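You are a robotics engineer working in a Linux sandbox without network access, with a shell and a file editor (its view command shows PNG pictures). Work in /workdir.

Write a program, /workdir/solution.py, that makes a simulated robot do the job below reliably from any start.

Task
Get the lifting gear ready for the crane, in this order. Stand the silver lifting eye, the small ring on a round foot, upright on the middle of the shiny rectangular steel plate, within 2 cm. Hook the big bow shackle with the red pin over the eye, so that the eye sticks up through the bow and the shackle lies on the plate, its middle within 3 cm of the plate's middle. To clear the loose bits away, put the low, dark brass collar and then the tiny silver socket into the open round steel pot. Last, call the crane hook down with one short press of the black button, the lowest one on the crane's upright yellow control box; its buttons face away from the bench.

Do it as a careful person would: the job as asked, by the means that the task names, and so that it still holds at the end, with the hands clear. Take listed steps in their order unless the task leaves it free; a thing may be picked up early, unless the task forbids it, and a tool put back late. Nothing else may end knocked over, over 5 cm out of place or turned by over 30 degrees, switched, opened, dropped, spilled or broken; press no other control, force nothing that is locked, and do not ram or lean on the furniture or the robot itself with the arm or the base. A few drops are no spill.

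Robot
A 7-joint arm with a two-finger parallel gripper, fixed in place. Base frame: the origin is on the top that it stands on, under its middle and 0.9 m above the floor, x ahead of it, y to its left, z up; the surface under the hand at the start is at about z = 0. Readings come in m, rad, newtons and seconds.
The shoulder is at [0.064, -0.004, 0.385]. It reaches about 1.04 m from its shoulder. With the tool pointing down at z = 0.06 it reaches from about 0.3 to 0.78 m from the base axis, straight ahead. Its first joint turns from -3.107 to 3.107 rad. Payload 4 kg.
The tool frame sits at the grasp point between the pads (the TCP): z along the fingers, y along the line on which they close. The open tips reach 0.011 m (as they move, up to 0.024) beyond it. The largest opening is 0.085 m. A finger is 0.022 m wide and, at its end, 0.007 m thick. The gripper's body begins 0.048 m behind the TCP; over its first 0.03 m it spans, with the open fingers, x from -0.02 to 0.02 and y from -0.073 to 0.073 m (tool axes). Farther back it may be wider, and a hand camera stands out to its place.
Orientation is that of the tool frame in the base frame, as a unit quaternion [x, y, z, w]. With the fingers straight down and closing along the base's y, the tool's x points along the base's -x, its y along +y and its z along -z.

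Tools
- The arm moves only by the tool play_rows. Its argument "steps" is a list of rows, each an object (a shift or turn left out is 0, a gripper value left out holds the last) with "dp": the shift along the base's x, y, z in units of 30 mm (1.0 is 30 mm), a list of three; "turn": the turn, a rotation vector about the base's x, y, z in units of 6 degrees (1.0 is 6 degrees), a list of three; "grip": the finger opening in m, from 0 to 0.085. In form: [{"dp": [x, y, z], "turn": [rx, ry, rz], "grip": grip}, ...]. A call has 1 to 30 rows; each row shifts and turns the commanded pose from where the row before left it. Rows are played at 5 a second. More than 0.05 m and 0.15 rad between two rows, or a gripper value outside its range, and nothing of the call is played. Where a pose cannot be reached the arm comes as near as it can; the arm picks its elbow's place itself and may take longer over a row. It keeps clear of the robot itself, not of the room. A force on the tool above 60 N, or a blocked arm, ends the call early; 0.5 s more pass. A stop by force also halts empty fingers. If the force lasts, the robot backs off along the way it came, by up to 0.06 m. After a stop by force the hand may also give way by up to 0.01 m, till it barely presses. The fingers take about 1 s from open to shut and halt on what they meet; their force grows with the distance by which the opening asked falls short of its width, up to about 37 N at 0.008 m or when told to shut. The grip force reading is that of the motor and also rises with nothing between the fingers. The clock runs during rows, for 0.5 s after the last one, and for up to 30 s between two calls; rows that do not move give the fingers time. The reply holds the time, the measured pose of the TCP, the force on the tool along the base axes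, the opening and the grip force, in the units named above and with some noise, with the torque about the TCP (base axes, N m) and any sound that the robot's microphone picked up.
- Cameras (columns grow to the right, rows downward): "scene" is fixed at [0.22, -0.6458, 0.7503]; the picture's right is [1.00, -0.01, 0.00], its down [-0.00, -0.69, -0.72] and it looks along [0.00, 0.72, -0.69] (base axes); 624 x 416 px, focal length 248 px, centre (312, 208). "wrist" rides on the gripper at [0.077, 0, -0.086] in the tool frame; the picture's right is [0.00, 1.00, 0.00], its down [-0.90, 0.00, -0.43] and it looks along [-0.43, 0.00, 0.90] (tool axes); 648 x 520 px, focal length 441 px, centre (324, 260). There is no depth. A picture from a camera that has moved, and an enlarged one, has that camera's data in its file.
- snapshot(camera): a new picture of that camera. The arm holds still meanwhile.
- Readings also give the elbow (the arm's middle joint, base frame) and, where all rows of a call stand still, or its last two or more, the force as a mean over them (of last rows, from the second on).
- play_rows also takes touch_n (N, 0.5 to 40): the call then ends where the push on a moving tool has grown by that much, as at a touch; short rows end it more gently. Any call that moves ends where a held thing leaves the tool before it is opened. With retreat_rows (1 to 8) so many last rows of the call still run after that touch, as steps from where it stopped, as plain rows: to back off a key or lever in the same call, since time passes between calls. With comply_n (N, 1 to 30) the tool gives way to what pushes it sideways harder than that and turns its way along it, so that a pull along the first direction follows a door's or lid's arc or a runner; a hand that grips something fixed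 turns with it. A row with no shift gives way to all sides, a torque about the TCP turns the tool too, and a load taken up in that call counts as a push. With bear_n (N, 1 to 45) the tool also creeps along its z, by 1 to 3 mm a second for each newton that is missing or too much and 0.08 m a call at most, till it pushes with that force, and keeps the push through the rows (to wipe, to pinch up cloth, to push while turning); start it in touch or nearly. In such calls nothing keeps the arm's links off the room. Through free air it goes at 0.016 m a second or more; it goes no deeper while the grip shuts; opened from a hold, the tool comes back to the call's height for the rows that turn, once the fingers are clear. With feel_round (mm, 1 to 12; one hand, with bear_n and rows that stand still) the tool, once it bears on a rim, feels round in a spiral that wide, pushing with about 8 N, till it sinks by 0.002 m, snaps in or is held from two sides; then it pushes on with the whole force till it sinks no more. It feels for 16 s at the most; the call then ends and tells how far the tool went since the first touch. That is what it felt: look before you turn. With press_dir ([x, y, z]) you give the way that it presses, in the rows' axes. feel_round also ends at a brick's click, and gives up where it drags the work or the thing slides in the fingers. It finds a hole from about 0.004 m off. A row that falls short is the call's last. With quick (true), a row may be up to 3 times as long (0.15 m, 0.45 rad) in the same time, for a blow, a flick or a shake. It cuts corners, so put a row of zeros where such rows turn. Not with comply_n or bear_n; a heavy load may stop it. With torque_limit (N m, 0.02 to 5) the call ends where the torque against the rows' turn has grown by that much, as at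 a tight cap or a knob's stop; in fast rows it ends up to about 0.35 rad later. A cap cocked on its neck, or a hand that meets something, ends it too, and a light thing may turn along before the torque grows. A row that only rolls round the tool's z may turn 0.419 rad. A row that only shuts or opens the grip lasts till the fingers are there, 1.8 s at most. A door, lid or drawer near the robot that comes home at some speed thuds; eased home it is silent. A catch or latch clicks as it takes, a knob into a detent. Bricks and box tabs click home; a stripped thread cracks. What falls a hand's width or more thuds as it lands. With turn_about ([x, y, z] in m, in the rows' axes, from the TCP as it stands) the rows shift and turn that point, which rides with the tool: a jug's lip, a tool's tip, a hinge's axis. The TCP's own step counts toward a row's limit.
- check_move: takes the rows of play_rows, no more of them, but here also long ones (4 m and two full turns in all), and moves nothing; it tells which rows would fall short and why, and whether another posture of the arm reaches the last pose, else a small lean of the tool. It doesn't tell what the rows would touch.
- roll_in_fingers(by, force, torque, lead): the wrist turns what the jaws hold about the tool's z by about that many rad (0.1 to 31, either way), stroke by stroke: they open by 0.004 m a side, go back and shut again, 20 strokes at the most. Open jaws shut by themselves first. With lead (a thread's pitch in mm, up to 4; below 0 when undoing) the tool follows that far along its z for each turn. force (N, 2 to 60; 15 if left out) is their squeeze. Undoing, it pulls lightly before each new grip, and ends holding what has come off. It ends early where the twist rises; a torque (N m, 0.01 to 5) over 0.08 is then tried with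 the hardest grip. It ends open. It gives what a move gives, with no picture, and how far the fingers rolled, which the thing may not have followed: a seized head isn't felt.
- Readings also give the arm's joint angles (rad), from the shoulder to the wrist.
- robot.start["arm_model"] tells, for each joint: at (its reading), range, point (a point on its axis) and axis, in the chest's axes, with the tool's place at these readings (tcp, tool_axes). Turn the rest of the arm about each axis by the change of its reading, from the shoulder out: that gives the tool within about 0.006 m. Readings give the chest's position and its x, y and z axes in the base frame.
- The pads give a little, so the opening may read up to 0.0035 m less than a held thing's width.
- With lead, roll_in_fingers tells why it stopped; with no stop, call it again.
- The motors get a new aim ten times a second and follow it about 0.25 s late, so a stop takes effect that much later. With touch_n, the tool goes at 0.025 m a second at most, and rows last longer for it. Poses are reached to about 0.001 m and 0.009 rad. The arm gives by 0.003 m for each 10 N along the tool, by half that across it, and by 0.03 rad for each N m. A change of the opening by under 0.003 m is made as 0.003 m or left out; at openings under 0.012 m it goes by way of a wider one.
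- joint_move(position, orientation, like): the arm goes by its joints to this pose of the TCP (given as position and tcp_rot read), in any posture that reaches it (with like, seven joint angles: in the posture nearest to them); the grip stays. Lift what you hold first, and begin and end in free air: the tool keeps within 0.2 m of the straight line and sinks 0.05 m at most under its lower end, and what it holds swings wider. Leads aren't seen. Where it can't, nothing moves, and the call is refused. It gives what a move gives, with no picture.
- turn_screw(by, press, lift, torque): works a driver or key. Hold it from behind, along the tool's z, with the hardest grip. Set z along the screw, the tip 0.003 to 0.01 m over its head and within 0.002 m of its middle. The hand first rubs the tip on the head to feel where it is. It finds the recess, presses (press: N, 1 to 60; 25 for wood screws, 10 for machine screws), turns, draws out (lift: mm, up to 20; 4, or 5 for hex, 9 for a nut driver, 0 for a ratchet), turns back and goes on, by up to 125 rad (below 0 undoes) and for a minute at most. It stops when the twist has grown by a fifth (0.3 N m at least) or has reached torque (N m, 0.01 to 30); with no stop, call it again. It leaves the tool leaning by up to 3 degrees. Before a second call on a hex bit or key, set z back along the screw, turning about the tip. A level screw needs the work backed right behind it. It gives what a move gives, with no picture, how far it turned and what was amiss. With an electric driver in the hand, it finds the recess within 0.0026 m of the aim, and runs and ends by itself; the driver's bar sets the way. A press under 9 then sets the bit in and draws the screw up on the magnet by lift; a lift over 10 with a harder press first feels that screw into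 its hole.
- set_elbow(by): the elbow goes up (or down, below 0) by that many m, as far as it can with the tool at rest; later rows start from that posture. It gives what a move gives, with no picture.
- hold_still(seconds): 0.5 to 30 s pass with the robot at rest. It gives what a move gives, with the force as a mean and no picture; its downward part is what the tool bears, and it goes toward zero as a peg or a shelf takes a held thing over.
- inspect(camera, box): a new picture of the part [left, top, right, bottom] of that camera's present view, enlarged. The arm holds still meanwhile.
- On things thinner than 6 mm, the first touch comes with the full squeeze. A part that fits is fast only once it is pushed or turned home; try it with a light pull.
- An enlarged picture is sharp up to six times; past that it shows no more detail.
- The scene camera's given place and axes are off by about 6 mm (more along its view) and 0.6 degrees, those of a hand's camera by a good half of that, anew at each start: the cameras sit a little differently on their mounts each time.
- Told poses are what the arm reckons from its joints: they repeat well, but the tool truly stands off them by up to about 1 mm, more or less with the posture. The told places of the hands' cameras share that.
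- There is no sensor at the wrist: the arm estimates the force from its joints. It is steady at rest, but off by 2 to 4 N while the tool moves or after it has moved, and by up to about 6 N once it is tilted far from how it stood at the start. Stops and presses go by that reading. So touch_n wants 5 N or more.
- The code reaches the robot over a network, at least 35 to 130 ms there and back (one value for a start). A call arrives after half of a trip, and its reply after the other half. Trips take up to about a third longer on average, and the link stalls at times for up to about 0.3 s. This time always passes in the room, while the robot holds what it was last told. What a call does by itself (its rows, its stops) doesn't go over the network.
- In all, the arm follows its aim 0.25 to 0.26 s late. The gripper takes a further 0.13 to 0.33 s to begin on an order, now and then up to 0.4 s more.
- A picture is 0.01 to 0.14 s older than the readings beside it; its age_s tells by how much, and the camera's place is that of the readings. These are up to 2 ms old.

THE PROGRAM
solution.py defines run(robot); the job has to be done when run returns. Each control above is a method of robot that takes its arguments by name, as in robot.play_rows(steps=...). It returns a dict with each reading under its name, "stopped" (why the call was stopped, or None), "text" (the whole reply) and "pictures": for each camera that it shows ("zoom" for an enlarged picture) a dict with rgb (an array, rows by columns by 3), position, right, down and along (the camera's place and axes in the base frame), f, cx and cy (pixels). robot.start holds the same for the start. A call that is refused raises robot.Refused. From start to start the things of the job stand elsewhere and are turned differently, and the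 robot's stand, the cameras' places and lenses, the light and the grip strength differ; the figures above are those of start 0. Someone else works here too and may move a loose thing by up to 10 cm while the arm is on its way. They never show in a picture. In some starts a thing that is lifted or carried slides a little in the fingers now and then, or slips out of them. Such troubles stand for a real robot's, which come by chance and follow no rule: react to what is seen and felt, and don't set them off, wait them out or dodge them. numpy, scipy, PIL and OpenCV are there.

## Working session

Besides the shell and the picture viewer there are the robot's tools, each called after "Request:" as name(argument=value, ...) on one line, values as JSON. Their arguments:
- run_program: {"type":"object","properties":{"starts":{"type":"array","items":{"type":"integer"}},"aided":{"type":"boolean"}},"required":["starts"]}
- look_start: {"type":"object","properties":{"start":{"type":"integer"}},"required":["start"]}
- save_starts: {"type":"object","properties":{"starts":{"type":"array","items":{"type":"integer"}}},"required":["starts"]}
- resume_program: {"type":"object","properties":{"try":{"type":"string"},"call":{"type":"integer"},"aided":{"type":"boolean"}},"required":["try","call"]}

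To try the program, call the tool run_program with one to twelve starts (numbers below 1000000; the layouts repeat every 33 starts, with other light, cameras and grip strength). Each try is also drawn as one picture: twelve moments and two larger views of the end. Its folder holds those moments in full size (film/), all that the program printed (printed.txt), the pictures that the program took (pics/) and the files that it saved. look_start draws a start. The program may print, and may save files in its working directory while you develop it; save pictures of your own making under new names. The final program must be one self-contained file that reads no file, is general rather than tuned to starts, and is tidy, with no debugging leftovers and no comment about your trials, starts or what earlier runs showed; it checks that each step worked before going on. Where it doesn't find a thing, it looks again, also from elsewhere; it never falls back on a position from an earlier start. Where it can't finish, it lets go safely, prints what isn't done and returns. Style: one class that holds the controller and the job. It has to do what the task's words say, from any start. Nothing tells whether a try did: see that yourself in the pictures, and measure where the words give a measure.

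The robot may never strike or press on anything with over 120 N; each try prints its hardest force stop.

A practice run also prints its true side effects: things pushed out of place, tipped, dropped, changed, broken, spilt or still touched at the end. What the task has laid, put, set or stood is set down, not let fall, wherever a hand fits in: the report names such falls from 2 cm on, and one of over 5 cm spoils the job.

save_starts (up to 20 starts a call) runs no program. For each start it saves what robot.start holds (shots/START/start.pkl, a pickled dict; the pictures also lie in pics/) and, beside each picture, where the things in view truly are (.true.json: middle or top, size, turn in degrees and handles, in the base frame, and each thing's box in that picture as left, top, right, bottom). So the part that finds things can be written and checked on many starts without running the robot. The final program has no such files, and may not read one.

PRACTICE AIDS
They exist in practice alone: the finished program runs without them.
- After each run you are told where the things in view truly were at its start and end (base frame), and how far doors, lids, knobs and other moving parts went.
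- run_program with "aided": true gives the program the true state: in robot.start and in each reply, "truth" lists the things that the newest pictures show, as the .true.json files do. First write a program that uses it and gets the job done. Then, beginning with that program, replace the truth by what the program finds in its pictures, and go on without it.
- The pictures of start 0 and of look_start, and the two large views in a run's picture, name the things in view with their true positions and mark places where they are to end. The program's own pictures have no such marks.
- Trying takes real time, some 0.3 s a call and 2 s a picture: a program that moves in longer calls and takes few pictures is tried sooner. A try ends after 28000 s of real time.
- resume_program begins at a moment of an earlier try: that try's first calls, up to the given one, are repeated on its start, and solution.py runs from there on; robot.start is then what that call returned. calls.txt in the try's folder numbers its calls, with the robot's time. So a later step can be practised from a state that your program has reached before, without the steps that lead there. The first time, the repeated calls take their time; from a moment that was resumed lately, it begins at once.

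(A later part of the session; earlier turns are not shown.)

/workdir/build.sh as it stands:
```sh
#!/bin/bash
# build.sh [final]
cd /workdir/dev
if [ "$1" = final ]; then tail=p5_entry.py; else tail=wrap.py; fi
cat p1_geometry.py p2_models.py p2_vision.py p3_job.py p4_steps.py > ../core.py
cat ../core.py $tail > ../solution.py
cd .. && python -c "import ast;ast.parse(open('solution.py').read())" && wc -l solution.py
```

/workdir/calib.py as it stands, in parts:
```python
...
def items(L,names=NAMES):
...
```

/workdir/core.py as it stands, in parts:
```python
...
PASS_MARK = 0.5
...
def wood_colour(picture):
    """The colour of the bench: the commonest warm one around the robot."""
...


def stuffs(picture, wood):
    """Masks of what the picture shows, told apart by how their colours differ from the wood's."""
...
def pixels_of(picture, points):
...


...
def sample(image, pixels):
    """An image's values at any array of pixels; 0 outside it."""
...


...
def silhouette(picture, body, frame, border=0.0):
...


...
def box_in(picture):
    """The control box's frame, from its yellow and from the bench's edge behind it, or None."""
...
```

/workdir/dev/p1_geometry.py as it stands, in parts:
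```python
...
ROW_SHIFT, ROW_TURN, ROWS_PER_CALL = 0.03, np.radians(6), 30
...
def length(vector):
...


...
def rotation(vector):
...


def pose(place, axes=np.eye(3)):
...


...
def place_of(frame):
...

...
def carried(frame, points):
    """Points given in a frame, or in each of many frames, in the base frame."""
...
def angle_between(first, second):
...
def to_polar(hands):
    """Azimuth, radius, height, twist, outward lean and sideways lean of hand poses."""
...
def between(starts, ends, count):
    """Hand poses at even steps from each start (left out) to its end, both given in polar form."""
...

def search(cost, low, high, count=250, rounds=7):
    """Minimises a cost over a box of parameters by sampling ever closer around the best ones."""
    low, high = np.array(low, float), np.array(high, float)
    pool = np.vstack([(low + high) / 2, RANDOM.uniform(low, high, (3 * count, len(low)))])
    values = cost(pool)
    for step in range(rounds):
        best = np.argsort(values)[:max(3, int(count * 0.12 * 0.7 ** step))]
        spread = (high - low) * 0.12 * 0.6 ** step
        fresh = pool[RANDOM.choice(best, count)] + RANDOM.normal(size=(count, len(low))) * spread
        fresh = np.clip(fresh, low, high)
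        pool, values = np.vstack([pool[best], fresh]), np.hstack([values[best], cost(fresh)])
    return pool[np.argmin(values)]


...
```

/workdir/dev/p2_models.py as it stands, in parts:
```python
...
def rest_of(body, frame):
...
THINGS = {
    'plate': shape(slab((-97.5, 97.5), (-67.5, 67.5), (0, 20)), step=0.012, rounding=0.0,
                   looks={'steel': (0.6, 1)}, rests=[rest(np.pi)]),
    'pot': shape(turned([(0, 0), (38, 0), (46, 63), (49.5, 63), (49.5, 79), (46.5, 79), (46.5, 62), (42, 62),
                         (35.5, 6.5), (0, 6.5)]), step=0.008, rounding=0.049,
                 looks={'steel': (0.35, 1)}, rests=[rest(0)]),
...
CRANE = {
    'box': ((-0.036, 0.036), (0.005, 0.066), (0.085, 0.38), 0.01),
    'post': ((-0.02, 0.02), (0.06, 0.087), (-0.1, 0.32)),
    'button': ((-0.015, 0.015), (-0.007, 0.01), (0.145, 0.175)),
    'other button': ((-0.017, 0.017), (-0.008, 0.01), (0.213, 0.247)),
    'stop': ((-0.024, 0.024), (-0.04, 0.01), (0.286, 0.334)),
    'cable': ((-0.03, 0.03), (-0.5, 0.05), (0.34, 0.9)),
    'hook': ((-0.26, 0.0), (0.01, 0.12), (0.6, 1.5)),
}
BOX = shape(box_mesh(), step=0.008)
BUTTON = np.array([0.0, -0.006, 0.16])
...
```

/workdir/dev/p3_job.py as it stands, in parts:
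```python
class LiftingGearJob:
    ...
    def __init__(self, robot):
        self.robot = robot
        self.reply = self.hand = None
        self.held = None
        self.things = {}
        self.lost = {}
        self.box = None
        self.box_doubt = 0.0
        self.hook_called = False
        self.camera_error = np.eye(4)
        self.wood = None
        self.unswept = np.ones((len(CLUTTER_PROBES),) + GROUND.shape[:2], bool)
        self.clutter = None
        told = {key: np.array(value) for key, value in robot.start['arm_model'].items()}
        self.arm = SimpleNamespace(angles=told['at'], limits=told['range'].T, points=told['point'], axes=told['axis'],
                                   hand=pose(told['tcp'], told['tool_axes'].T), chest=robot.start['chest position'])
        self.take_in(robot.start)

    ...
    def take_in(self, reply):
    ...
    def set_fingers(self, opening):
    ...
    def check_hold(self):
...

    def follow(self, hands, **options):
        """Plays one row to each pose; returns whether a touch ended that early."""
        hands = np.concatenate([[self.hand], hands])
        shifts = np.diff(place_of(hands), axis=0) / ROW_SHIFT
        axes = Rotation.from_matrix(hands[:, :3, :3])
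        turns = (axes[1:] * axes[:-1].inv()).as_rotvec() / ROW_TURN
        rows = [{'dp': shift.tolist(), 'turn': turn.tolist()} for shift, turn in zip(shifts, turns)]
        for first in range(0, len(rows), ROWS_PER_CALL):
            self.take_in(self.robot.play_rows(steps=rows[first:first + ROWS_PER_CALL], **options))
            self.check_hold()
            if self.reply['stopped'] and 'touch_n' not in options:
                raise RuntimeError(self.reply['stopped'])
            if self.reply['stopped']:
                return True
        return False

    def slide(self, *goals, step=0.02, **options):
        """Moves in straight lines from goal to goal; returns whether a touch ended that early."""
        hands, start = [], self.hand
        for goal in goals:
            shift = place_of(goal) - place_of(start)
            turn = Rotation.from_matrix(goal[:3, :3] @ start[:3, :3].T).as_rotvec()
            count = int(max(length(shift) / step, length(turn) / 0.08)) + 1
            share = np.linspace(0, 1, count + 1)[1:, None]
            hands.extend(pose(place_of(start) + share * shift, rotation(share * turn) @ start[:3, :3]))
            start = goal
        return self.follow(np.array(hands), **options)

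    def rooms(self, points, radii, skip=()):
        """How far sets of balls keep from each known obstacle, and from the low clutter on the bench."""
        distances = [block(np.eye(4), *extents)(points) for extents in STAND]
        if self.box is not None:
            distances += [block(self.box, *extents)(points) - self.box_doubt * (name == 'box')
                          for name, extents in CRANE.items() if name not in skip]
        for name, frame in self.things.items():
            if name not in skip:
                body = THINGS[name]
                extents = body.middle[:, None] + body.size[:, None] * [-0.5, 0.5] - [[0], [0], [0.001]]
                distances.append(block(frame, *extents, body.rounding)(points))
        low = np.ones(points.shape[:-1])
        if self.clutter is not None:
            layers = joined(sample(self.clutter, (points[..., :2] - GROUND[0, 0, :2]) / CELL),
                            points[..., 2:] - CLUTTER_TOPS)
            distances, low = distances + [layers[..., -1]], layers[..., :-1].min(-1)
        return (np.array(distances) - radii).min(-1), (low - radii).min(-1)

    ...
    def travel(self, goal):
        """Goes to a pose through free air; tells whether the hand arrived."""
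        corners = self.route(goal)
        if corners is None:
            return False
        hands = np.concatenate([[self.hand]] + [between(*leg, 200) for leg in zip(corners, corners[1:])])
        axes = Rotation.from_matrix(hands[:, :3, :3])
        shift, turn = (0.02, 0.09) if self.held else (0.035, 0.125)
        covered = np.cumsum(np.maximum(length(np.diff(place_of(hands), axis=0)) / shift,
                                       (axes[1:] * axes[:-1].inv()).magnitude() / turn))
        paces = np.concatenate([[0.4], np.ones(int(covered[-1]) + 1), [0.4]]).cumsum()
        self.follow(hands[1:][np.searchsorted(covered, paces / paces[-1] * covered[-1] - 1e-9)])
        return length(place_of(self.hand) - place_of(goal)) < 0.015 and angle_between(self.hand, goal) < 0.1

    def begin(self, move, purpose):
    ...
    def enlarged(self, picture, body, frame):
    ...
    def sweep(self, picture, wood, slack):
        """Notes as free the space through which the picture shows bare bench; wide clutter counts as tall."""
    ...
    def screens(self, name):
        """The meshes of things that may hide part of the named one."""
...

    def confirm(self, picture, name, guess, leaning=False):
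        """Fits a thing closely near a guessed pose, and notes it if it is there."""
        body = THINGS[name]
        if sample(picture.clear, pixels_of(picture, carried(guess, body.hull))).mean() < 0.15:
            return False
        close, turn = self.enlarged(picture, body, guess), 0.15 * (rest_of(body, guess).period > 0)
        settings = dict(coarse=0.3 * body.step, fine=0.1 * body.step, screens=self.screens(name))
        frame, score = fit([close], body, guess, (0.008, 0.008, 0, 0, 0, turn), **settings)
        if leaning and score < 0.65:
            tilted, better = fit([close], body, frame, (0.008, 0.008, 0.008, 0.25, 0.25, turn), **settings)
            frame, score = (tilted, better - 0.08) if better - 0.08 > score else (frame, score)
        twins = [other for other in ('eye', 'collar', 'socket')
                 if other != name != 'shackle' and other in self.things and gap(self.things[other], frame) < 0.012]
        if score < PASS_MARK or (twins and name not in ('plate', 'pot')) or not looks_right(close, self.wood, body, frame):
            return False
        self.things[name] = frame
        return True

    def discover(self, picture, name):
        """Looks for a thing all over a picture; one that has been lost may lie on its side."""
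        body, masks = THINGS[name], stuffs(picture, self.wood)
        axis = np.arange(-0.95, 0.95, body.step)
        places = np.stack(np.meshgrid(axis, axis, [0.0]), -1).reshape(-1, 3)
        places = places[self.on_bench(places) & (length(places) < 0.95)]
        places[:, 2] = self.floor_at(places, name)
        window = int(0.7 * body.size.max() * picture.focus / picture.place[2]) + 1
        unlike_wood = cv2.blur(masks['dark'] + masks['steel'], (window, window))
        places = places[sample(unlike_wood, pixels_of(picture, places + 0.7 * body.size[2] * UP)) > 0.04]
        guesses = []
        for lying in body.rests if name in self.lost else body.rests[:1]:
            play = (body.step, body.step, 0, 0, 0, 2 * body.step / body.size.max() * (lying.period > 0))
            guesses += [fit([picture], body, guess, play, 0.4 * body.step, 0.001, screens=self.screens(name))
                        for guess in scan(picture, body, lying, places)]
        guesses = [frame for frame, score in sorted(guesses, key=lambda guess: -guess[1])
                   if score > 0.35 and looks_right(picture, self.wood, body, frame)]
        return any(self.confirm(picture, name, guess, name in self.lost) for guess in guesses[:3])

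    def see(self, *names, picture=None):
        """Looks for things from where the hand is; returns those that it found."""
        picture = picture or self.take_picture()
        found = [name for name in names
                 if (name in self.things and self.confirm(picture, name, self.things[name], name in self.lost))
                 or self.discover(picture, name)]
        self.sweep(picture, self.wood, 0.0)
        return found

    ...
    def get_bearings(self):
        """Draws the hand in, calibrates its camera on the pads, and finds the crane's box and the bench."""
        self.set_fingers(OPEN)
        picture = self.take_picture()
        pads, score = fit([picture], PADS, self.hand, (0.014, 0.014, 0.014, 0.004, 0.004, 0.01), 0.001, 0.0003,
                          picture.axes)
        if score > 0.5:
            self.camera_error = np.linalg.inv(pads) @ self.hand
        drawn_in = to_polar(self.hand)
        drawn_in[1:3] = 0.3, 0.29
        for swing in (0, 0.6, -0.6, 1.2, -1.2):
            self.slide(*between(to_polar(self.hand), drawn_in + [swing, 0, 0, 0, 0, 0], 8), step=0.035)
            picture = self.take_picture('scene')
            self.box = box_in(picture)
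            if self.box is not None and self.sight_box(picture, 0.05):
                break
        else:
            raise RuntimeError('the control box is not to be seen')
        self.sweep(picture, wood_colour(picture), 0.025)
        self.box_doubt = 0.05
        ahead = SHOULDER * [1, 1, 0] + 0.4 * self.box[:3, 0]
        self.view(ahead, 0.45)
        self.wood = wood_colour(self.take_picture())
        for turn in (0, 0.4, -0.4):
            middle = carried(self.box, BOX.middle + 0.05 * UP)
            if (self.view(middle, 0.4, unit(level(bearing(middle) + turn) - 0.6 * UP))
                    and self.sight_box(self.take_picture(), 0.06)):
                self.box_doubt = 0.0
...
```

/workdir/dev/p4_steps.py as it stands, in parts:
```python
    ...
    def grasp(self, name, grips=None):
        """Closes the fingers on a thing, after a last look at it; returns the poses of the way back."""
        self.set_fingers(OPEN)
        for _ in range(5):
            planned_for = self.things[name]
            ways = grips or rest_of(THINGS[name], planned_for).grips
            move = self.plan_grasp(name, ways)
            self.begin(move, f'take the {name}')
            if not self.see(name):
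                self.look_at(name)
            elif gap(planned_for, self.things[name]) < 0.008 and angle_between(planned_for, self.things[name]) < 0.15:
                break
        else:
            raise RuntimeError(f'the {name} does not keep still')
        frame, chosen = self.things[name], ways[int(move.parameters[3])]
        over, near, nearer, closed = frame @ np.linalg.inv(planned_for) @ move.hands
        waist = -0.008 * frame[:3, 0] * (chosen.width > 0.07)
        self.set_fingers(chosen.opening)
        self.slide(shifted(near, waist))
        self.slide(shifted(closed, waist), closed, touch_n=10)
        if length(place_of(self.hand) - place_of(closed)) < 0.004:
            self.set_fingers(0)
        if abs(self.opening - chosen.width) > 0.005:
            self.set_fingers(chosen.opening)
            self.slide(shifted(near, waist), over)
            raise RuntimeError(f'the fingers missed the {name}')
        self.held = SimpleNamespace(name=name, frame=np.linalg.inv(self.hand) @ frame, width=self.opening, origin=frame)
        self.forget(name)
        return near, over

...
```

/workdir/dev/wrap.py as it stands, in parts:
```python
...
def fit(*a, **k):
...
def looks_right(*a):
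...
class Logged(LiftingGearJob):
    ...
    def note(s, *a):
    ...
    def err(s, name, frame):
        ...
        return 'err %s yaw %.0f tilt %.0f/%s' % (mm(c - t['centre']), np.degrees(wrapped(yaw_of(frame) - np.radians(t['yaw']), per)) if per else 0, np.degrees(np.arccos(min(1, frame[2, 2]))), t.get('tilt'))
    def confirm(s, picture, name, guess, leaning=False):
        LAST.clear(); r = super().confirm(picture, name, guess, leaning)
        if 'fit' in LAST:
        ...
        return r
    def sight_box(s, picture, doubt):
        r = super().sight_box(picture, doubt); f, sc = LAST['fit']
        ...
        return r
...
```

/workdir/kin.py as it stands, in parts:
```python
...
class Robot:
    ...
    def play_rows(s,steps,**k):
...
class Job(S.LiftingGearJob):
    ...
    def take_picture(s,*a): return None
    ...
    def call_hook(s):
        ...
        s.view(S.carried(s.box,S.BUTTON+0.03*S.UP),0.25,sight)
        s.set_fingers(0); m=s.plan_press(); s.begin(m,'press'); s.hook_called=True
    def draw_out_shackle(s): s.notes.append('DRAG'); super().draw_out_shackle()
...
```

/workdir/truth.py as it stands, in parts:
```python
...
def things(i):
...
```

View /workdir/view/m.png

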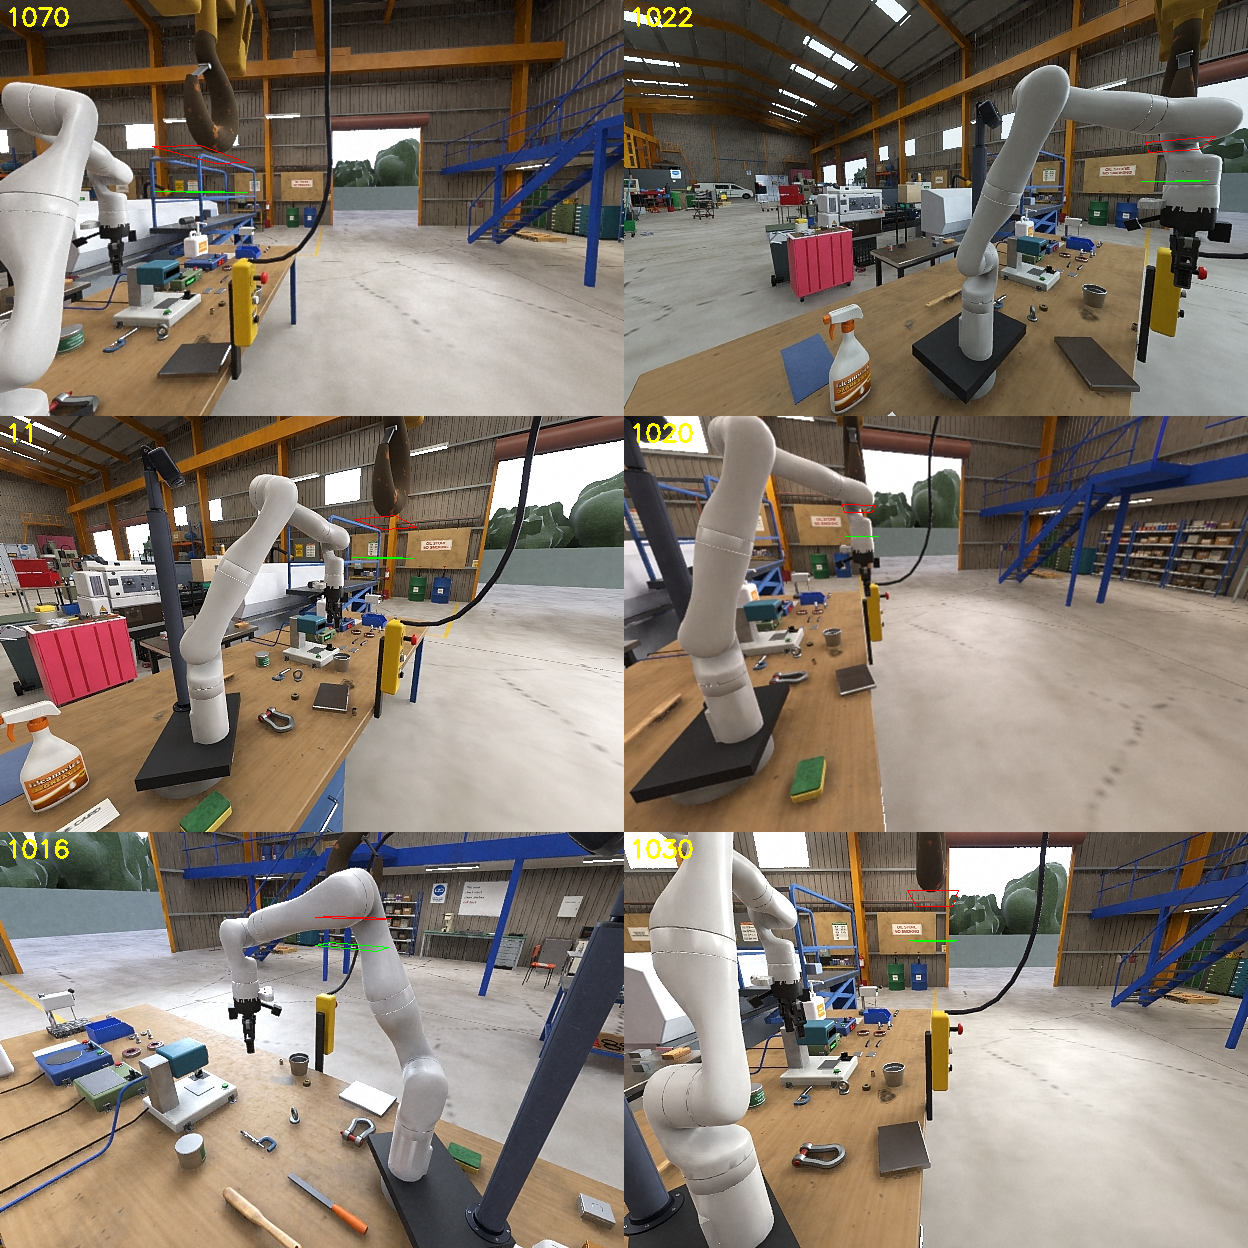

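```bash
cd /workdir/dev && python - <<'EOF'
s=open('p2_models.py').read()
s=s.replace("""    'hook': ((-0.26, 0.0), (0.01, 0.12), (0.6, 1.5)),
}
""","""    'hook': ((-0.25, -0.01), (0.025, 0.105), (0.71, 1.5), 0.035),
}
LOWERED_HOOK = ((-0.25, -0.01), (0.025, 0.105), (0.63, 1.5), 0.035)
""")
open('p2_models.py','w').write(s)

s=open('p3_job.py').read()
s=s.replace("        self.box_doubt = 0.0\n        self.hook_called","        self.box_doubt = 0.0\n        self.crane = dict(CRANE)\n        self.hook_called")
s=s.replace("for name, extents in CRANE.items() if name not in skip]","for name, extents in self.crane.items() if name not in skip]")
old=s[s.index("    def follow(self"):s.index("    def slide(self")]
new='''    def play(self, hands, **options):
        """Plays the rows that lead from the first pose through the others; returns how many of them got under way."""
        shifts = np.diff(place_of(hands), axis=0) / ROW_SHIFT
        axes = Rotation.from_matrix(hands[:, :3, :3])
        turns = (axes[1:] * axes[:-1].inv()).as_rotvec() / ROW_TURN
        rows = [{'dp': shift.tolist(), 'turn': turn.tolist()} for shift, turn in zip(shifts, turns)]
        for first in range(0, len(rows), ROWS_PER_CALL):
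            self.take_in(self.robot.play_rows(steps=rows[first:first + ROWS_PER_CALL], **options))
            self.check_hold()
            if self.reply['stopped']:
                break

    def follow(self, hands, **options):
        """Goes through some poses; returns whether a touch ended that early. From a hindrance it backs off."""
        hands = np.concatenate([[self.hand], hands])
        self.play(hands, **options)
        stopped = self.reply['stopped']
        if not stopped and (length(place_of(self.hand) - place_of(hands[-1])) > 0.005
                            or angle_between(self.hand, hands[-1]) > 0.05):
            stopped = 'the hand fell short'
            self.play(straight(hands[-1], self.hand))
        if stopped and 'touch_n' not in options:
            reached = length(place_of(hands) - place_of(self.hand)).argmin()
            self.play(straight(self.hand, *hands[max(reached - 4, 0):max(reached, 1)][::-1]))
            raise RuntimeError(stopped)
        return bool(stopped)

'''
s=s.replace(old,new).replace('''others; returns how many of them got under way."""''','''others, till one is stopped."""''')
old=s[s.index("        hands, start = [], self.hand\n"):s.index("    def rooms(self")]
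s=s.replace(old,'''        return self.follow(straight(self.hand, *goals, step=step)[1:], **options)

''')
s=s.replace('''        self.follow(hands[1:][np.searchsorted(covered, paces / paces[-1] * covered[-1] - 1e-9)])
        return length(place_of(self.hand) - place_of(goal)) < 0.015 and angle_between(self.hand, goal) < 0.1
''','''        self.follow(hands[1:][np.searchsorted(covered, paces / paces[-1] * covered[-1] - 1e-9)])
        return True
''').replace('tells whether the hand arrived."""','tells whether there was a way."""')

old=s[s.index("    def confirm(self"):s.index("    def discover(self")]
new='''    def stands_free(self, picture, name, frame):
        """Whether a thing at this pose would have bare bench around it, and would cut into no other thing."""
        body = THINGS[name]
        bare, around = stuffs(picture, self.wood)['wood'], silhouette(picture, body, frame, 0.004 + 1.5 * body.step)
        around &= ~silhouette(picture, body, frame, 0.004) & (picture.clear > 0)
        for other, there in self.things.items():
            if other != name:
                if other != 'plate' and length(carried(there, THINGS[other].points)
                                               - carried(frame, body.middle)).min() < 0.4 * body.size[1]:
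                    return False
                around &= ~silhouette(picture, THINGS[other], there, 0.002)
        return not around.any() or bare[around].mean() > 0.6

    def confirm(self, picture, name, guess):
        """Fits a thing closely near a guessed pose, and notes it if it is there; a lost thing may lean."""
        body = THINGS[name]
        if sample(picture.clear, pixels_of(picture, carried(guess, body.hull))).mean() < 0.15:
            return False
        close, turn = self.enlarged(picture, body, guess), 0.15 * (rest_of(body, guess).period > 0)
        settings = dict(coarse=0.3 * body.step, fine=0.1 * body.step, screens=self.screens(name))
        frame, score = fit([close], body, guess, (0.008, 0.008, 0, 0, 0, turn), **settings)
        if name in self.lost and len(body.rests[0].grips) and score < 0.65:
            tilted, better = fit([close], body, frame, (0.008, 0.008, 0.008, 0.25, 0.25, turn), **settings)
            frame, score = (tilted, better - 0.08) if better - 0.08 > score else (frame, score)
        if score < PASS_MARK or not looks_right(close, self.wood, body, frame):
            return False
        self.things[name] = frame
        return True

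'''
s=s.replace(old,new)
s=s.replace('''                   if score > 0.35 and looks_right(picture, self.wood, body, frame)]
        return any(self.confirm(picture, name, guess, name in self.lost) for guess in guesses[:3])''','''                   if score > 0.35 and looks_right(picture, self.wood, body, frame)
                   and self.stands_free(picture, name, frame)]
        return any(self.confirm(picture, name, guess) for guess in guesses[:3])''')
s=s.replace("self.confirm(picture, name, self.things[name], name in self.lost))","self.confirm(picture, name, self.things[name]))")
old=s[s.index("        drawn_in = to_polar(self.hand)"):s.index("        self.box_doubt = 0.05")]
new='''        scenes = [self.take_picture('scene')]
        for azimuth in (to_polar(self.hand)[0], 0, 0.8, -0.8):
            now = to_polar(self.hand)
            self.slide(*between(now, np.array([azimuth, 0.3, 0.29, *now[3:]]), 8), touch_n=15)
            scenes.append(self.take_picture('scene'))
            self.box = box_in(scenes[-1])
            if self.box is not None and self.sight_box(scenes[-1], 0.05):
                break
        else:
            raise RuntimeError('the control box is not to be seen')
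        for scene in scenes:
            self.sweep(scene, wood_colour(scene), 0.025)
'''
s=s.replace(old,new)
open('p3_job.py','w').write(s)

s=open('p1_geometry.py').read()
s=s.replace('''def search(cost''','''def straight(start, *goals, step=0.02):
    """The start, and poses at short steps along straight lines from it to each goal in turn."""
    hands = [start]
    for goal in goals:
        start = hands[-1]
        shift = place_of(goal) - place_of(start)
        turn = Rotation.from_matrix(goal[:3, :3] @ start[:3, :3].T).as_rotvec()
        share = np.linspace(0, 1, int(max(length(shift) / step, length(turn) / 0.08)) + 2)[1:, None]
        hands.extend(pose(place_of(start) + share * shift, rotation(share * turn) @ start[:3, :3]))
    return np.array(hands)


def search(cost''')
open('p1_geometry.py','w').write(s)

s=open('p4_steps.py').read()
s=s.replace('''        self.set_fingers(0)
        move, inward''','''        self.set_fingers(0)
        self.crane['hook'] = LOWERED_HOOK
        move, inward''')
open('p4_steps.py','w').write(s)
s=open('wrap.py').read()
s=s.replace("def confirm(s, picture, name, guess, leaning=False):","def confirm(s, picture, name, guess):").replace("super().confirm(picture, name, guess, leaning)","super().confirm(picture, name, guess)")
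s=s.replace("    def sight_box(s,","""    def stands_free(s, picture, name, frame):
        r = super().stands_free(picture, name, frame)
        if not r: s.note('  not free', name, s.err(name, frame))
        return r
    def sight_box(s,""")
open('wrap.py','w').write(s)
EOF
cd ..; ./build.sh; sed -i "s/s.set_fingers(0); m=s.plan_press()/s.set_fingers(0); s.crane['hook']=S.LOWERED_HOOK; m=s.plan_press()/" kin.py
export OMP_NUM_THREADS=1 OPENBLAS_NUM_THREADS=1; (timeout 570 python kin.py 3 5 6 7 13 14 20 > o1.txt 2>&1 &); timeout 570 python kin.py 19 21 27 28 30 32 > o2.txt 2>&1; sleep 1; cat o1.txt o2.txt
```

```text
1464 solution.py
3 cpu 9 t 142 []
5 cpu 9 t 133 ['DRAW-IN 0.019 4.47']
6 cpu 9 t 133 ['DRAW-IN 0.000 0.75']
7 cpu 9 t 127 []
13 cpu 9 t 133 ['DRAW-IN 0.006 1.41']
14 cpu 9 t 151 ['DRAW-IN 0.048 10.91']
20 cpu 9 t 138 ['DRAW-IN 0.006 1.84']
19 cpu 29 t 223 ['no plan_grasp', 'DRAG', 'no plan_grasp', 'DRAG', 'no plan_grasp', 'DRAG', 'no plan_grasp', 'DRAG', 'no plan_grasp', 'DRAG', 'no plan_grasp', 'DRAG']
21 cpu 9 t 124 ['DRAW-IN 0.001 0.88']
27 cpu 9 t 142 []
28 cpu 9 t 113 ['DRAW-IN 0.006 1.48']
30 cpu 9 t 133 ['DRAW-IN 0.021 3.81']
32 cpu 47 t 263 ['no plan_grasp', 'DRAG', 'no plan_grasp', 'DRAG', 'no plan_grasp', 'DRAG', 'no plan_grasp', 'DRAG', 'no plan_grasp', 'DRAG', 'no plan_grasp', 'DRAG']
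```

Request:
run_program(starts=[1,2], aided=true)

```text
start 1: the program ran to its end; ended at 511 s after 329 calls; force stops 0; side effects: wire brush was pushed out of place; hand file was pushed out of place; paste tin was pushed out of place; picture: runs/015_start1/film.png
truly, at the start (base frame, m): lifting eye middle [0.386, 0.181, 0.031], turned 43.0 degrees; jig plate middle [0.184, -0.271, 0.01], turned -85.0 degrees; big bow shackle middle [0.443, -0.176, 0.014], turned -90.0 degrees; brass collar middle [0.722, -0.105, 0.01], turned 72.0 degrees; oil pot middle [0.767, -0.245, 0.04], turned 38.0 degrees; socket middle [0.396, -0.353, 0.014], turned 69.0 degrees; crane hoist down button middle [0.558, -0.494, 0.16], slid to -0.0 (shut 0.0, open 0.005); dot marker mark button middle [0.745, 0.005, 0.059], slid to -0.0 (shut 0.0, open 0.005); dot marker stylus middle [0.83, 0.07, 0.174], slid to 0.0 (shut 0.0, open 0.058); micrometer middle [0.398, 0.094, 0.008], turned -3.0 degrees; crane hoist up button middle [0.558, -0.494, 0.23], slid to -0.0 (shut 0.0, open 0.005); crane emergency stop middle [0.558, -0.52, 0.31], slid to 0.0 (shut 0.0, open 0.012); paste tin middle [0.57, 0.28, 0.035], turned -3.0 degrees; dot marker power switch middle [0.905, 0.02, 0.065], turned to 0.0 degrees (shut 0.0, open 90.0)
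truly, at the end (base frame, m): lifting eye middle [0.186, -0.272, 0.051], turned 94.0 degrees; jig plate middle [0.184, -0.271, 0.01], turned -85.0 degrees; big bow shackle middle [0.185, -0.262, 0.035], turned -86.0 degrees; brass collar middle [0.771, -0.252, 0.016], turned 52.0 degrees; oil pot middle [0.767, -0.245, 0.04], turned 38.0 degrees; socket middle [0.786, -0.231, 0.036], turned -102.0 degrees; crane hoist down button middle [0.558, -0.494, 0.16], slid to -0.0 (shut 0.0, open 0.005); crane hoist up button middle [0.558, -0.494, 0.23], slid to -0.0 (shut 0.0, open 0.005); crane emergency stop middle [0.558, -0.52, 0.31], slid to 0.0 (shut 0.0, open 0.012)
truly, parts that move: crane hoist down button slides from 0 (shut) to 5 (open) mm: -0 at the start, -0 to -0 on the way, -0 at the end; dot marker mark button slides from 0 (shut) to 5 (open) mm: -0 at the start, -0 to -0 on the way, -0 at the end; dot marker stylus slides from 0 (shut) to 58 (open) mm: 0 at the start, 0 to 0 on the way, 0 at the end; crane hoist up button slides from 0 (shut) to 5 (open) mm: -0 at the start, -0 to -0 on the way, -0 at the end; crane emergency stop slides from 0 (shut) to 12 (open) mm: 0 at the start, 0 to 0 on the way, 0 at the end; dot marker power switch turns from 0 (shut) to 90 (open) degrees: 0 at the start, 0 to 0 on the way, 0 at the end; demagnetiser power switch turns from 0 (shut) to 90 (open) degrees: 90 at the start, 90 to 90 on the way, 90 at the end; main bench gauge drawer slides from 0 (shut) to 400 (open) mm: 0 at the start, 0 to 0 on the way, 0 at the end
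Not done:  (None)

start 2: the program crashed; ended at 234 s after 177 calls; force stops 0; side effects: hand file was pushed out of place; picture: runs/015_start2/film.png
truly, at the start (base frame, m): lifting eye middle [0.512, -0.058, 0.031], turned 36.0 degrees; jig plate middle [0.42, -0.291, 0.01], turned 0.0 degrees; big bow shackle middle [0.375, -0.122, 0.014], turned -90.0 degrees; brass collar middle [0.601, 0.013, 0.01], turned 74.0 degrees; oil pot middle [0.786, -0.109, 0.04], turned -69.0 degrees; socket middle [0.747, -0.208, 0.014], turned 117.0 degrees; crane hoist down button middle [0.558, -0.444, 0.16], slid to -0.0 (shut 0.0, open 0.005); crane hoist up button middle [0.558, -0.444, 0.23], slid to -0.0 (shut 0.0, open 0.005); crane emergency stop middle [0.558, -0.47, 0.31], slid to 0.0 (shut 0.0, open 0.012); micrometer middle [0.498, 0.053, 0.008], turned -3.0 degrees; dot marker mark button middle [0.745, 0.055, 0.059], slid to -0.0 (shut 0.0, open 0.005)
truly, at the end (base frame, m): lifting eye middle [0.423, -0.292, 0.051], turned 3.0 degrees; jig plate middle [0.42, -0.291, 0.01], turned 0.0 degrees; big bow shackle middle [0.433, -0.293, 0.034], turned -178.0 degrees; oil pot middle [0.787, -0.109, 0.04], turned -69.0 degrees; socket middle [0.747, -0.208, 0.014], turned 117.0 degrees; crane hoist down button middle [0.558, -0.444, 0.16], slid to -0.0 (shut 0.0, open 0.005); crane hoist up button middle [0.558, -0.444, 0.23], slid to -0.0 (shut 0.0, open 0.005); crane emergency stop middle [0.558, -0.47, 0.31], slid to 0.0 (shut 0.0, open 0.012); micrometer middle [0.498, 0.053, 0.008], turned -3.0 degrees
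truly, parts that move: crane hoist down button slides from 0 (shut) to 5 (open) mm: -0 at the start, -0 to -0 on the way, -0 at the end; crane hoist up button slides from 0 (shut) to 5 (open) mm: -0 at the start, -0 to -0 on the way, -0 at the end; crane emergency stop slides from 0 (shut) to 12 (open) mm: 0 at the start, 0 to 0 on the way, 0 at the end; dot marker mark button slides from 0 (shut) to 5 (open) mm: -0 at the start, -0 to -0 on the way, -0 at the end; dot marker stylus slides from 0 (shut) to 58 (open) mm: 0 at the start, 0 to 0 on the way, 0 at the end; dot marker power switch turns from 0 (shut) to 90 (open) degrees: 0 at the start, 0 to 0 on the way, 0 at the end; main bench gauge drawer slides from 0 (shut) to 400 (open) mm: 0 at the start, 0 to 0 on the way, 0 at the end
Traceback (most recent call last):
  File "solution.py", line 1459, in run
    try: job.run()
         ~~~~~~~^^
  File "solution.py", line 1368, in run
    left[0]()
    ~~~~~~~^^
  File "solution.py", line 1352, in <lambda>
    ('put the socket into the pot', self.in_pot('socket'), lambda: self.put_in_pot('socket')),
                                                                   ~~~~~~~~~~~~~~~^^^^^^^^^^
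  File "solution.py", line 1451, in method
    try: return getattr(LiftingGearJob, name)(s, *a, **k)
                ~~~~~~~~~~~~~~~~~~~~~~~~~~~~~^^^^^^^^^^^^
  File "solution.py", line 1295, in put_in_pot
    self.look_at(name)
    ~~~~~~~~~~~~^^^^^^
  File "solution.py", line 1451, in method
    try: return getattr(LiftingGearJob, name)(s, *a, **k)
                ~~~~~~~~~~~~~~~~~~~~~~~~~~~~~^^^^^^^^^^^^
  File "solution.py", line 974, in look_at
    found = self.see(name, *others)
  File "solution.py", line 937, in see
    or self.discover(picture, name)]
       ~~~~~~~~~~~~~^^^^^^^^^^^^^^^
  File "solution.py", line 925, in discover
    guesses += [fit([picture], body, guess, play, 0.4 * body.step, 0.001, screens=self.screens(name))
                ~~~^^^^^^^^^^^^^^^^^^^^^^^^^^^^^^^^^^^^^^^^^^^^^^^^^^^^^^^^^^^^^^^^^^^^^^^^^^^^^^^^^^
  File "solution.py", line 1380, in fit
    LAST['fit'] = r = _fit(*a, **k); LAST.setdefault('fits', []).append(r); return r
                      ~~~~^^^^^^^^^
  File "solution.py", line 561, in fit
    change = draw(views, change, blur)
  File "solution.py", line 543, in draw
    shown = response(picture, pixels[0] + reach * offsets[:, None, None] * across, normals, reach)[0]
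            ~~~~~~~~^^^^^^^^^^^^^^^^^^^^^^^^^^^^^^^^^^^^^^^^^^^^^^^^^^^^^^^^^^^^^^^^^^^^^^^^^^^^^^
  File "solution.py", line 508, in response
    found = sample(field, (pixels + 0.5) * scale - 0.5)
  File "solution.py", line 442, in sample
    values = cv2.remap(image, rows, None, cv2.INTER_LINEAR).reshape(-1, *image.shape[2:])
             ~~~~~~~~~^^^^^^^^^^^^^^^^^^^^^^^^^^^^^^^^^^^^^
cv2.error: OpenCV(4.12.0) /io/opencv/modules/imgproc/src/imgwarp.cpp:1703: error: (-215:Assertion failed) !_map1.empty() in function 'remap'
```

```bash
cd /workdir; cut -c1-150 runs/015_start1/notes.txt | head -150
```

```text
  0 t0 c0 get_bearings
  6 t9 c1   box scene True 0.56 [548, -489, 0] -0.2 err [-10, 5, 0]
 10 t16 c1   box wrist True 0.78 [548, -483, 1] 0.6 err [-10, 11, 1]
 10 t16 c1 seek ['plate', 'pot', 'shackle', 'eye', 'collar', 'socket']
 12 t20 c2   not free plate err [616, 337, 0] yaw -5 tilt 0/0
 12 t20 c2   not free plate err [596, 396, 0] yaw 8 tilt 0/0
 13 t20 c2   confirm plate False 0.39  err [578, 334, 0] yaw -15 tilt 0/0
 14 t20 c2   confirm pot False 0.37  err [-196, 532, 0] yaw 0 tilt 0/0
 15 t20 c3   confirm shackle True 0.82  err [1, -1, 0] yaw 0 tilt 0/3
 15 t20 c4   not free eye err [83, -334, 0] yaw 54 tilt 0/0
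 15 t20 c4   not free eye err [82, -326, 0] yaw 53 tilt 0/0
 16 t20 c4   confirm eye True 0.68  err [1, -1, 0] yaw 1 tilt 0/0
 16 t20 c4   not free collar err [-351, 204, 0] yaw 0 tilt 0/0
 17 t20 c4   confirm collar True 0.84  err [1, 0, 0] yaw 0 tilt 0/0
 17 t20 c5   not free socket err [72, 238, 0] yaw 0 tilt 0/0
 18 t20 c5   confirm socket True 0.75  err [24, 237, 0] yaw 0 tilt 0/0
 21 t27 c5   confirm plate False 0.47  err [635, 312, 0] yaw 86 tilt 0/0
 22 t27 c5   confirm plate False 0.45  err [638, 302, 0] yaw 82 tilt 0/0
 23 t27 c5   confirm plate False 0.40  err [613, 305, 0] yaw 87 tilt 0/0
 24 t27 c6   confirm pot True 0.79  err [0, 1, 0] yaw 0 tilt 0/0
 26 t32 c6   not free plate err [609, 283, 0] yaw -5 tilt 0/0
 26 t32 c6   not free plate err [608, 387, 0] yaw -4 tilt 0/0
 26 t32 c6   not free plate err [609, 330, 0] yaw -5 tilt 0/0
 26 t32 c6   not free plate err [606, 430, 0] yaw -2 tilt 0/0
 28 t36 c7   not free plate err [-218, 274, 0] yaw 69 tilt 0/0
 28 t36 c7   not free plate err [-154, 230, 0] yaw -4 tilt 0/0
 30 t41 c8   not free plate err [675, 310, 0] yaw 85 tilt 0/0
 30 t41 c8   not free plate err [617, 310, 0] yaw 85 tilt 0/0
 30 t41 c8   not free plate err [674, 283, 0] yaw 85 tilt 0/0
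 32 t47 c8   not free plate err [3, -26, 0] yaw -1 tilt 0/0
 32 t47 c8   confirm plate True 0.94  err [1, 1, 0] yaw -0 tilt 0/0
 32 t47 c8 stand_eye
 32 t47 c8 look_at plate
 34 t50 c9   confirm plate True 0.99  err [0, 0, 0] yaw -0 tilt 0/0
 34 t50 c9 look_at eye
 37 t57 c9   confirm eye True 0.82  err [-2, 1, 0] yaw 0 tilt 0/0
 37 t57 c9 grasp eye
 38 t58 c9   plan plan_grasp [0.0, 0.01, 0.0, 0.16]
 41 t60 c10   confirm eye True 0.81  err [-1, 1, 0] yaw 1 tilt 0/0
 43 t62 c10 MOVED lifting eye [386, 181, 31] [334, 152, 31] 41.0 0
 47 t71 c10 SETBACK the fingers missed the eye
 47 t71 c10 recover
 48 t73 c10 stand_eye
 48 t73 c10 look_at plate
 50 t79 c10   confirm plate True 0.98  err [2, 0, 0] yaw -0 tilt 0/0
 50 t79 c10 look_at eye
 53 t86 c10   confirm eye False 0.02  err [48, 33, 0] yaw 6 tilt 0/0
 54 t86 c11   confirm eye False 0.49  err [0, 0, 0] yaw -23 tilt 0/0
 55 t86 c11   confirm eye False 0.39  err [-71, 0, 0] yaw -44 tilt 0/0
 55 t86 c11 seek ['eye']
 58 t90 c14   confirm eye False 0.42/0.42  err [-70, -3, 0] yaw -48 tilt 0/0
 59 t90 c14   confirm eye False 0.31/0.27  err [-129, -1, 0] yaw -47 tilt 0/0
 60 t90 c14   confirm eye False 0.33/0.31  err [-112, -1, 0] yaw -46 tilt 0/0
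 62 t96 c18   not free eye err [-396, -176, 0] yaw -29 tilt 0/0
 62 t96 c18   not free eye err [-378, -173, 0] yaw -29 tilt 0/0
 62 t96 c18   not free eye err [-367, -170, 0] yaw -29 tilt 0/0
 62 t96 c18   not free eye err [-351, -167, 0] yaw -29 tilt 0/0
 65 t103 c21   confirm eye False 0.34/0.31  err [276, 121, 0] yaw 50 tilt 0/0
 67 t108 c24   not free eye err [426, -168, 0] yaw -12 tilt 0/0
 70 t115 c28   confirm eye True 0.74  err [-2, 2, 0] yaw -0 tilt 0/0
 73 t124 c28   confirm eye True 0.81  err [-1, 0, 0] yaw 0 tilt 0/0
 73 t124 c28 grasp eye
 74 t126 c29   plan plan_grasp [0.0, 0.02, 0.0, 0.93]
 77 t129 c29   confirm eye True 0.79  err [-1, 0, 0] yaw 0 tilt 0/0
 84 t139 c29   load eye 0.61 [-2, -1, 48] err [3, 5, 5] yaw 3 tilt 11/1 op 0.0127
 84 t139 c29 bring plate
 84 t139 c29   plan plan_setting [0.0, 0.0, 0.0, 1.0]
 87 t146 c30   load eye 0.60 [-3, -2, 50] err [-2, 3, 2] yaw 1 tilt 2/11 op 0.0127
 88 t146 c30   confirm plate True 0.94  err [-1, 0, 0] yaw -0 tilt 0/0
 90 t150 c30 stopped stopped in row 5: the force on the tool changed by [2.0, -0.2, -1.4]
 90 t151 c30   lowered 7 [2.0, -0.2, -1.4]
 90 t151 c30 let_go
 93 t156 c30 look_at eye plate
 96 t158 c30   confirm eye True 0.89  err [-1, 0, 0] yaw 0 tilt 0/0
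 96 t158 c30   confirm plate True 0.98  err [-1, 0, 0] yaw -0 tilt 0/0
 96 t158 c30 hook_shackle
 96 t158 c30 look_at shackle
 99 t161 c31   confirm shackle True 0.85  err [-1, -1, 0] yaw -0 tilt 0/3
 99 t161 c31   plan plan_grasp [0.0, -0.0, 0.0, 0.75]
 99 t161 c31 grasp shackle
100 t163 c32   plan plan_grasp [0.0, 0.0, 0.0, 0.5]
102 t170 c32   confirm shackle True 0.82  err [0, 1, 0] yaw -0 tilt 0/3
108 t179 c32   load shackle 0.81 [20, -1, 16] err [0, 1, 0] yaw 1 tilt 0/3 op 0.0759
108 t179 c32 bring eye
108 t179 c32   plan plan_setting [0.0, -0.0, -0.0, 1.61]
110 t184 c33   load shackle 0.79 [20, -1, 16] err [0, 2, 1] yaw -0 tilt 0/2 op 0.0759
112 t184 c33   confirm eye True 0.61/0.60  err [0, 1, 0] yaw -3 tilt 0/0
114 t186 c33   load shackle 0.79 [20, -1, 15] err [0, 1, 1] yaw -0 tilt 0/3 op 0.0759
116 t186 c33   confirm eye True 0.66  err [0, 1, 0] yaw 0 tilt 0/0
119 t191 c33 stopped stopped in row 9: the force on the tool changed by [0.9, -1.7, -10.2]
119 t193 c33   lowered 2 [0.9, -1.7, -10.2]
119 t193 c33 let_go
121 t196 c33 look_at shackle eye plate
124 t199 c33   confirm shackle True 0.80  err [0, 1, -1] yaw 0 tilt 0/3
125 t199 c33   confirm eye True 0.82  err [0, 1, 0] yaw 0 tilt 0/0
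125 t199 c33   confirm plate True 0.99  err [0, 1, 0] yaw -0 tilt 0/0
125 t199 c34 put_in_pot collar
125 t199 c34 look_at pot
128 t204 c34   confirm pot True 0.91  err [-1, 1, 0] yaw 0 tilt 0/0
128 t204 c34 look_at collar
131 t207 c34   confirm collar True 0.86  err [-1, 1, 0] yaw 0 tilt 0/0
131 t207 c34 grasp collar
132 t208 c35   plan plan_grasp [-0.6, 0.01, 0.0, 0.0]
135 t210 c35   confirm collar True 0.80  err [0, 1, 0] yaw 0 tilt 0/0
142 t220 c35   load collar 0.77 [-2, -1, 36] err [-1, 2, -2] yaw 0 tilt 2/0 op 0.0343
142 t220 c35 bring pot
142 t220 c36   plan plan_release [-1.14, 0.19, 0.03, 0.0, -0.0, 0.04]
145 t224 c36   load collar 0.78 [-2, -1, 36] err [-1, 2, -3] yaw 0 tilt 13/10 op 0.0343
147 t224 c36   confirm pot True 0.81  err [0, 1, 0] yaw 0 tilt 0/0
149 t230 c36 let_go
150 t230 c36 MOVED brass collar [770, -249, 41] [771, -252, 16] 52.0 0
152 t235 c36 look_at pot collar
155 t236 c36   confirm pot True 0.94  err [0, 2, 0] yaw 0 tilt 0/0
156 t236 c36   confirm collar True 0.89  err [0, 2, 0] yaw 0 tilt 0/0
156 t236 c36 put_in_pot socket
156 t236 c36 look_at pot
159 t238 c37   confirm pot True 0.94  err [0, 2, 0] yaw 0 tilt 0/0
159 t238 c37 look_at socket
162 t242 c37   confirm socket False 0.01  err [18, 229, 0] yaw 0 tilt 0/0
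162 t242 c37 seek ['socket']
165 t245 c39   confirm socket True 0.58/0.17  err [-133, 500, -5] yaw 0 tilt 90/0
168 t250 c39   confirm socket True 0.73  err [-130, 497, -5] yaw 0 tilt 90/0
168 t250 c39 grasp socket
169 t251 c40   plan plan_grasp [0.0, 0.0, 0.0, 1.0]
172 t257 c40   confirm socket True 0.58/0.69  err [-128, 498, 7] yaw 0 tilt 74/0
172 t257 c40   plan plan_grasp [-0.0, 0.29, -0.0, 0.43]
175 t259 c40   confirm socket True 0.71  err [-128, 498, 7] yaw 0 tilt 74/0
181 t270 c40 SETBACK the fingers missed the socket
181 t270 c40 recover
182 t271 c40 put_in_pot socket
182 t271 c40 look_at pot
185 t277 c41   confirm pot True 0.94  err [0, 2, 0] yaw 0 tilt 0/0
185 t277 c41 look_at socket
188 t285 c41   confirm socket True 0.49/0.72  err [-132, 497, 13] yaw 0 tilt 94/0
188 t285 c41 grasp socket
189 t287 c42   plan plan_grasp [-0.0, 0.06, -0.0, 1.67]
192 t290 c42   confirm socket True 0.48/0.64  err [-145, 497, 11] yaw 0 tilt 115/0
192 t290 c42   plan plan_grasp [-0.0, 0.44, -0.0, 1.23]
195 t292 c42   confirm socket True 0.72  err [-138, 497, 11] yaw 0 tilt 115/0
201 t303 c42 SETBACK the fingers missed the socket
201 t303 c42 recover
202 t305 c42 put_in_pot socket
202 t305 c42 look_at pot
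205 t312 c43   confirm pot True 0.94  err [-1, 1, 0] yaw 0 tilt 0/0
205 t312 c43 look_at socket
208 t317 c43   confirm socket True 0.62/0.72  err [-132, 497, 18] yaw 0 tilt 95/0
208 t317 c43 grasp socket
209 t319 c44   plan plan_grasp [-0.0, 0.09, -0.01, 1.99]
212 t323 c44   confirm socket False 0.48/0.56  err [-141, 499, 18] yaw 0 tilt 95/0
213 t323 c45   confirm socket True 0.55/0.52  err [-198, 499, -5] yaw 0 tilt 90/0
```

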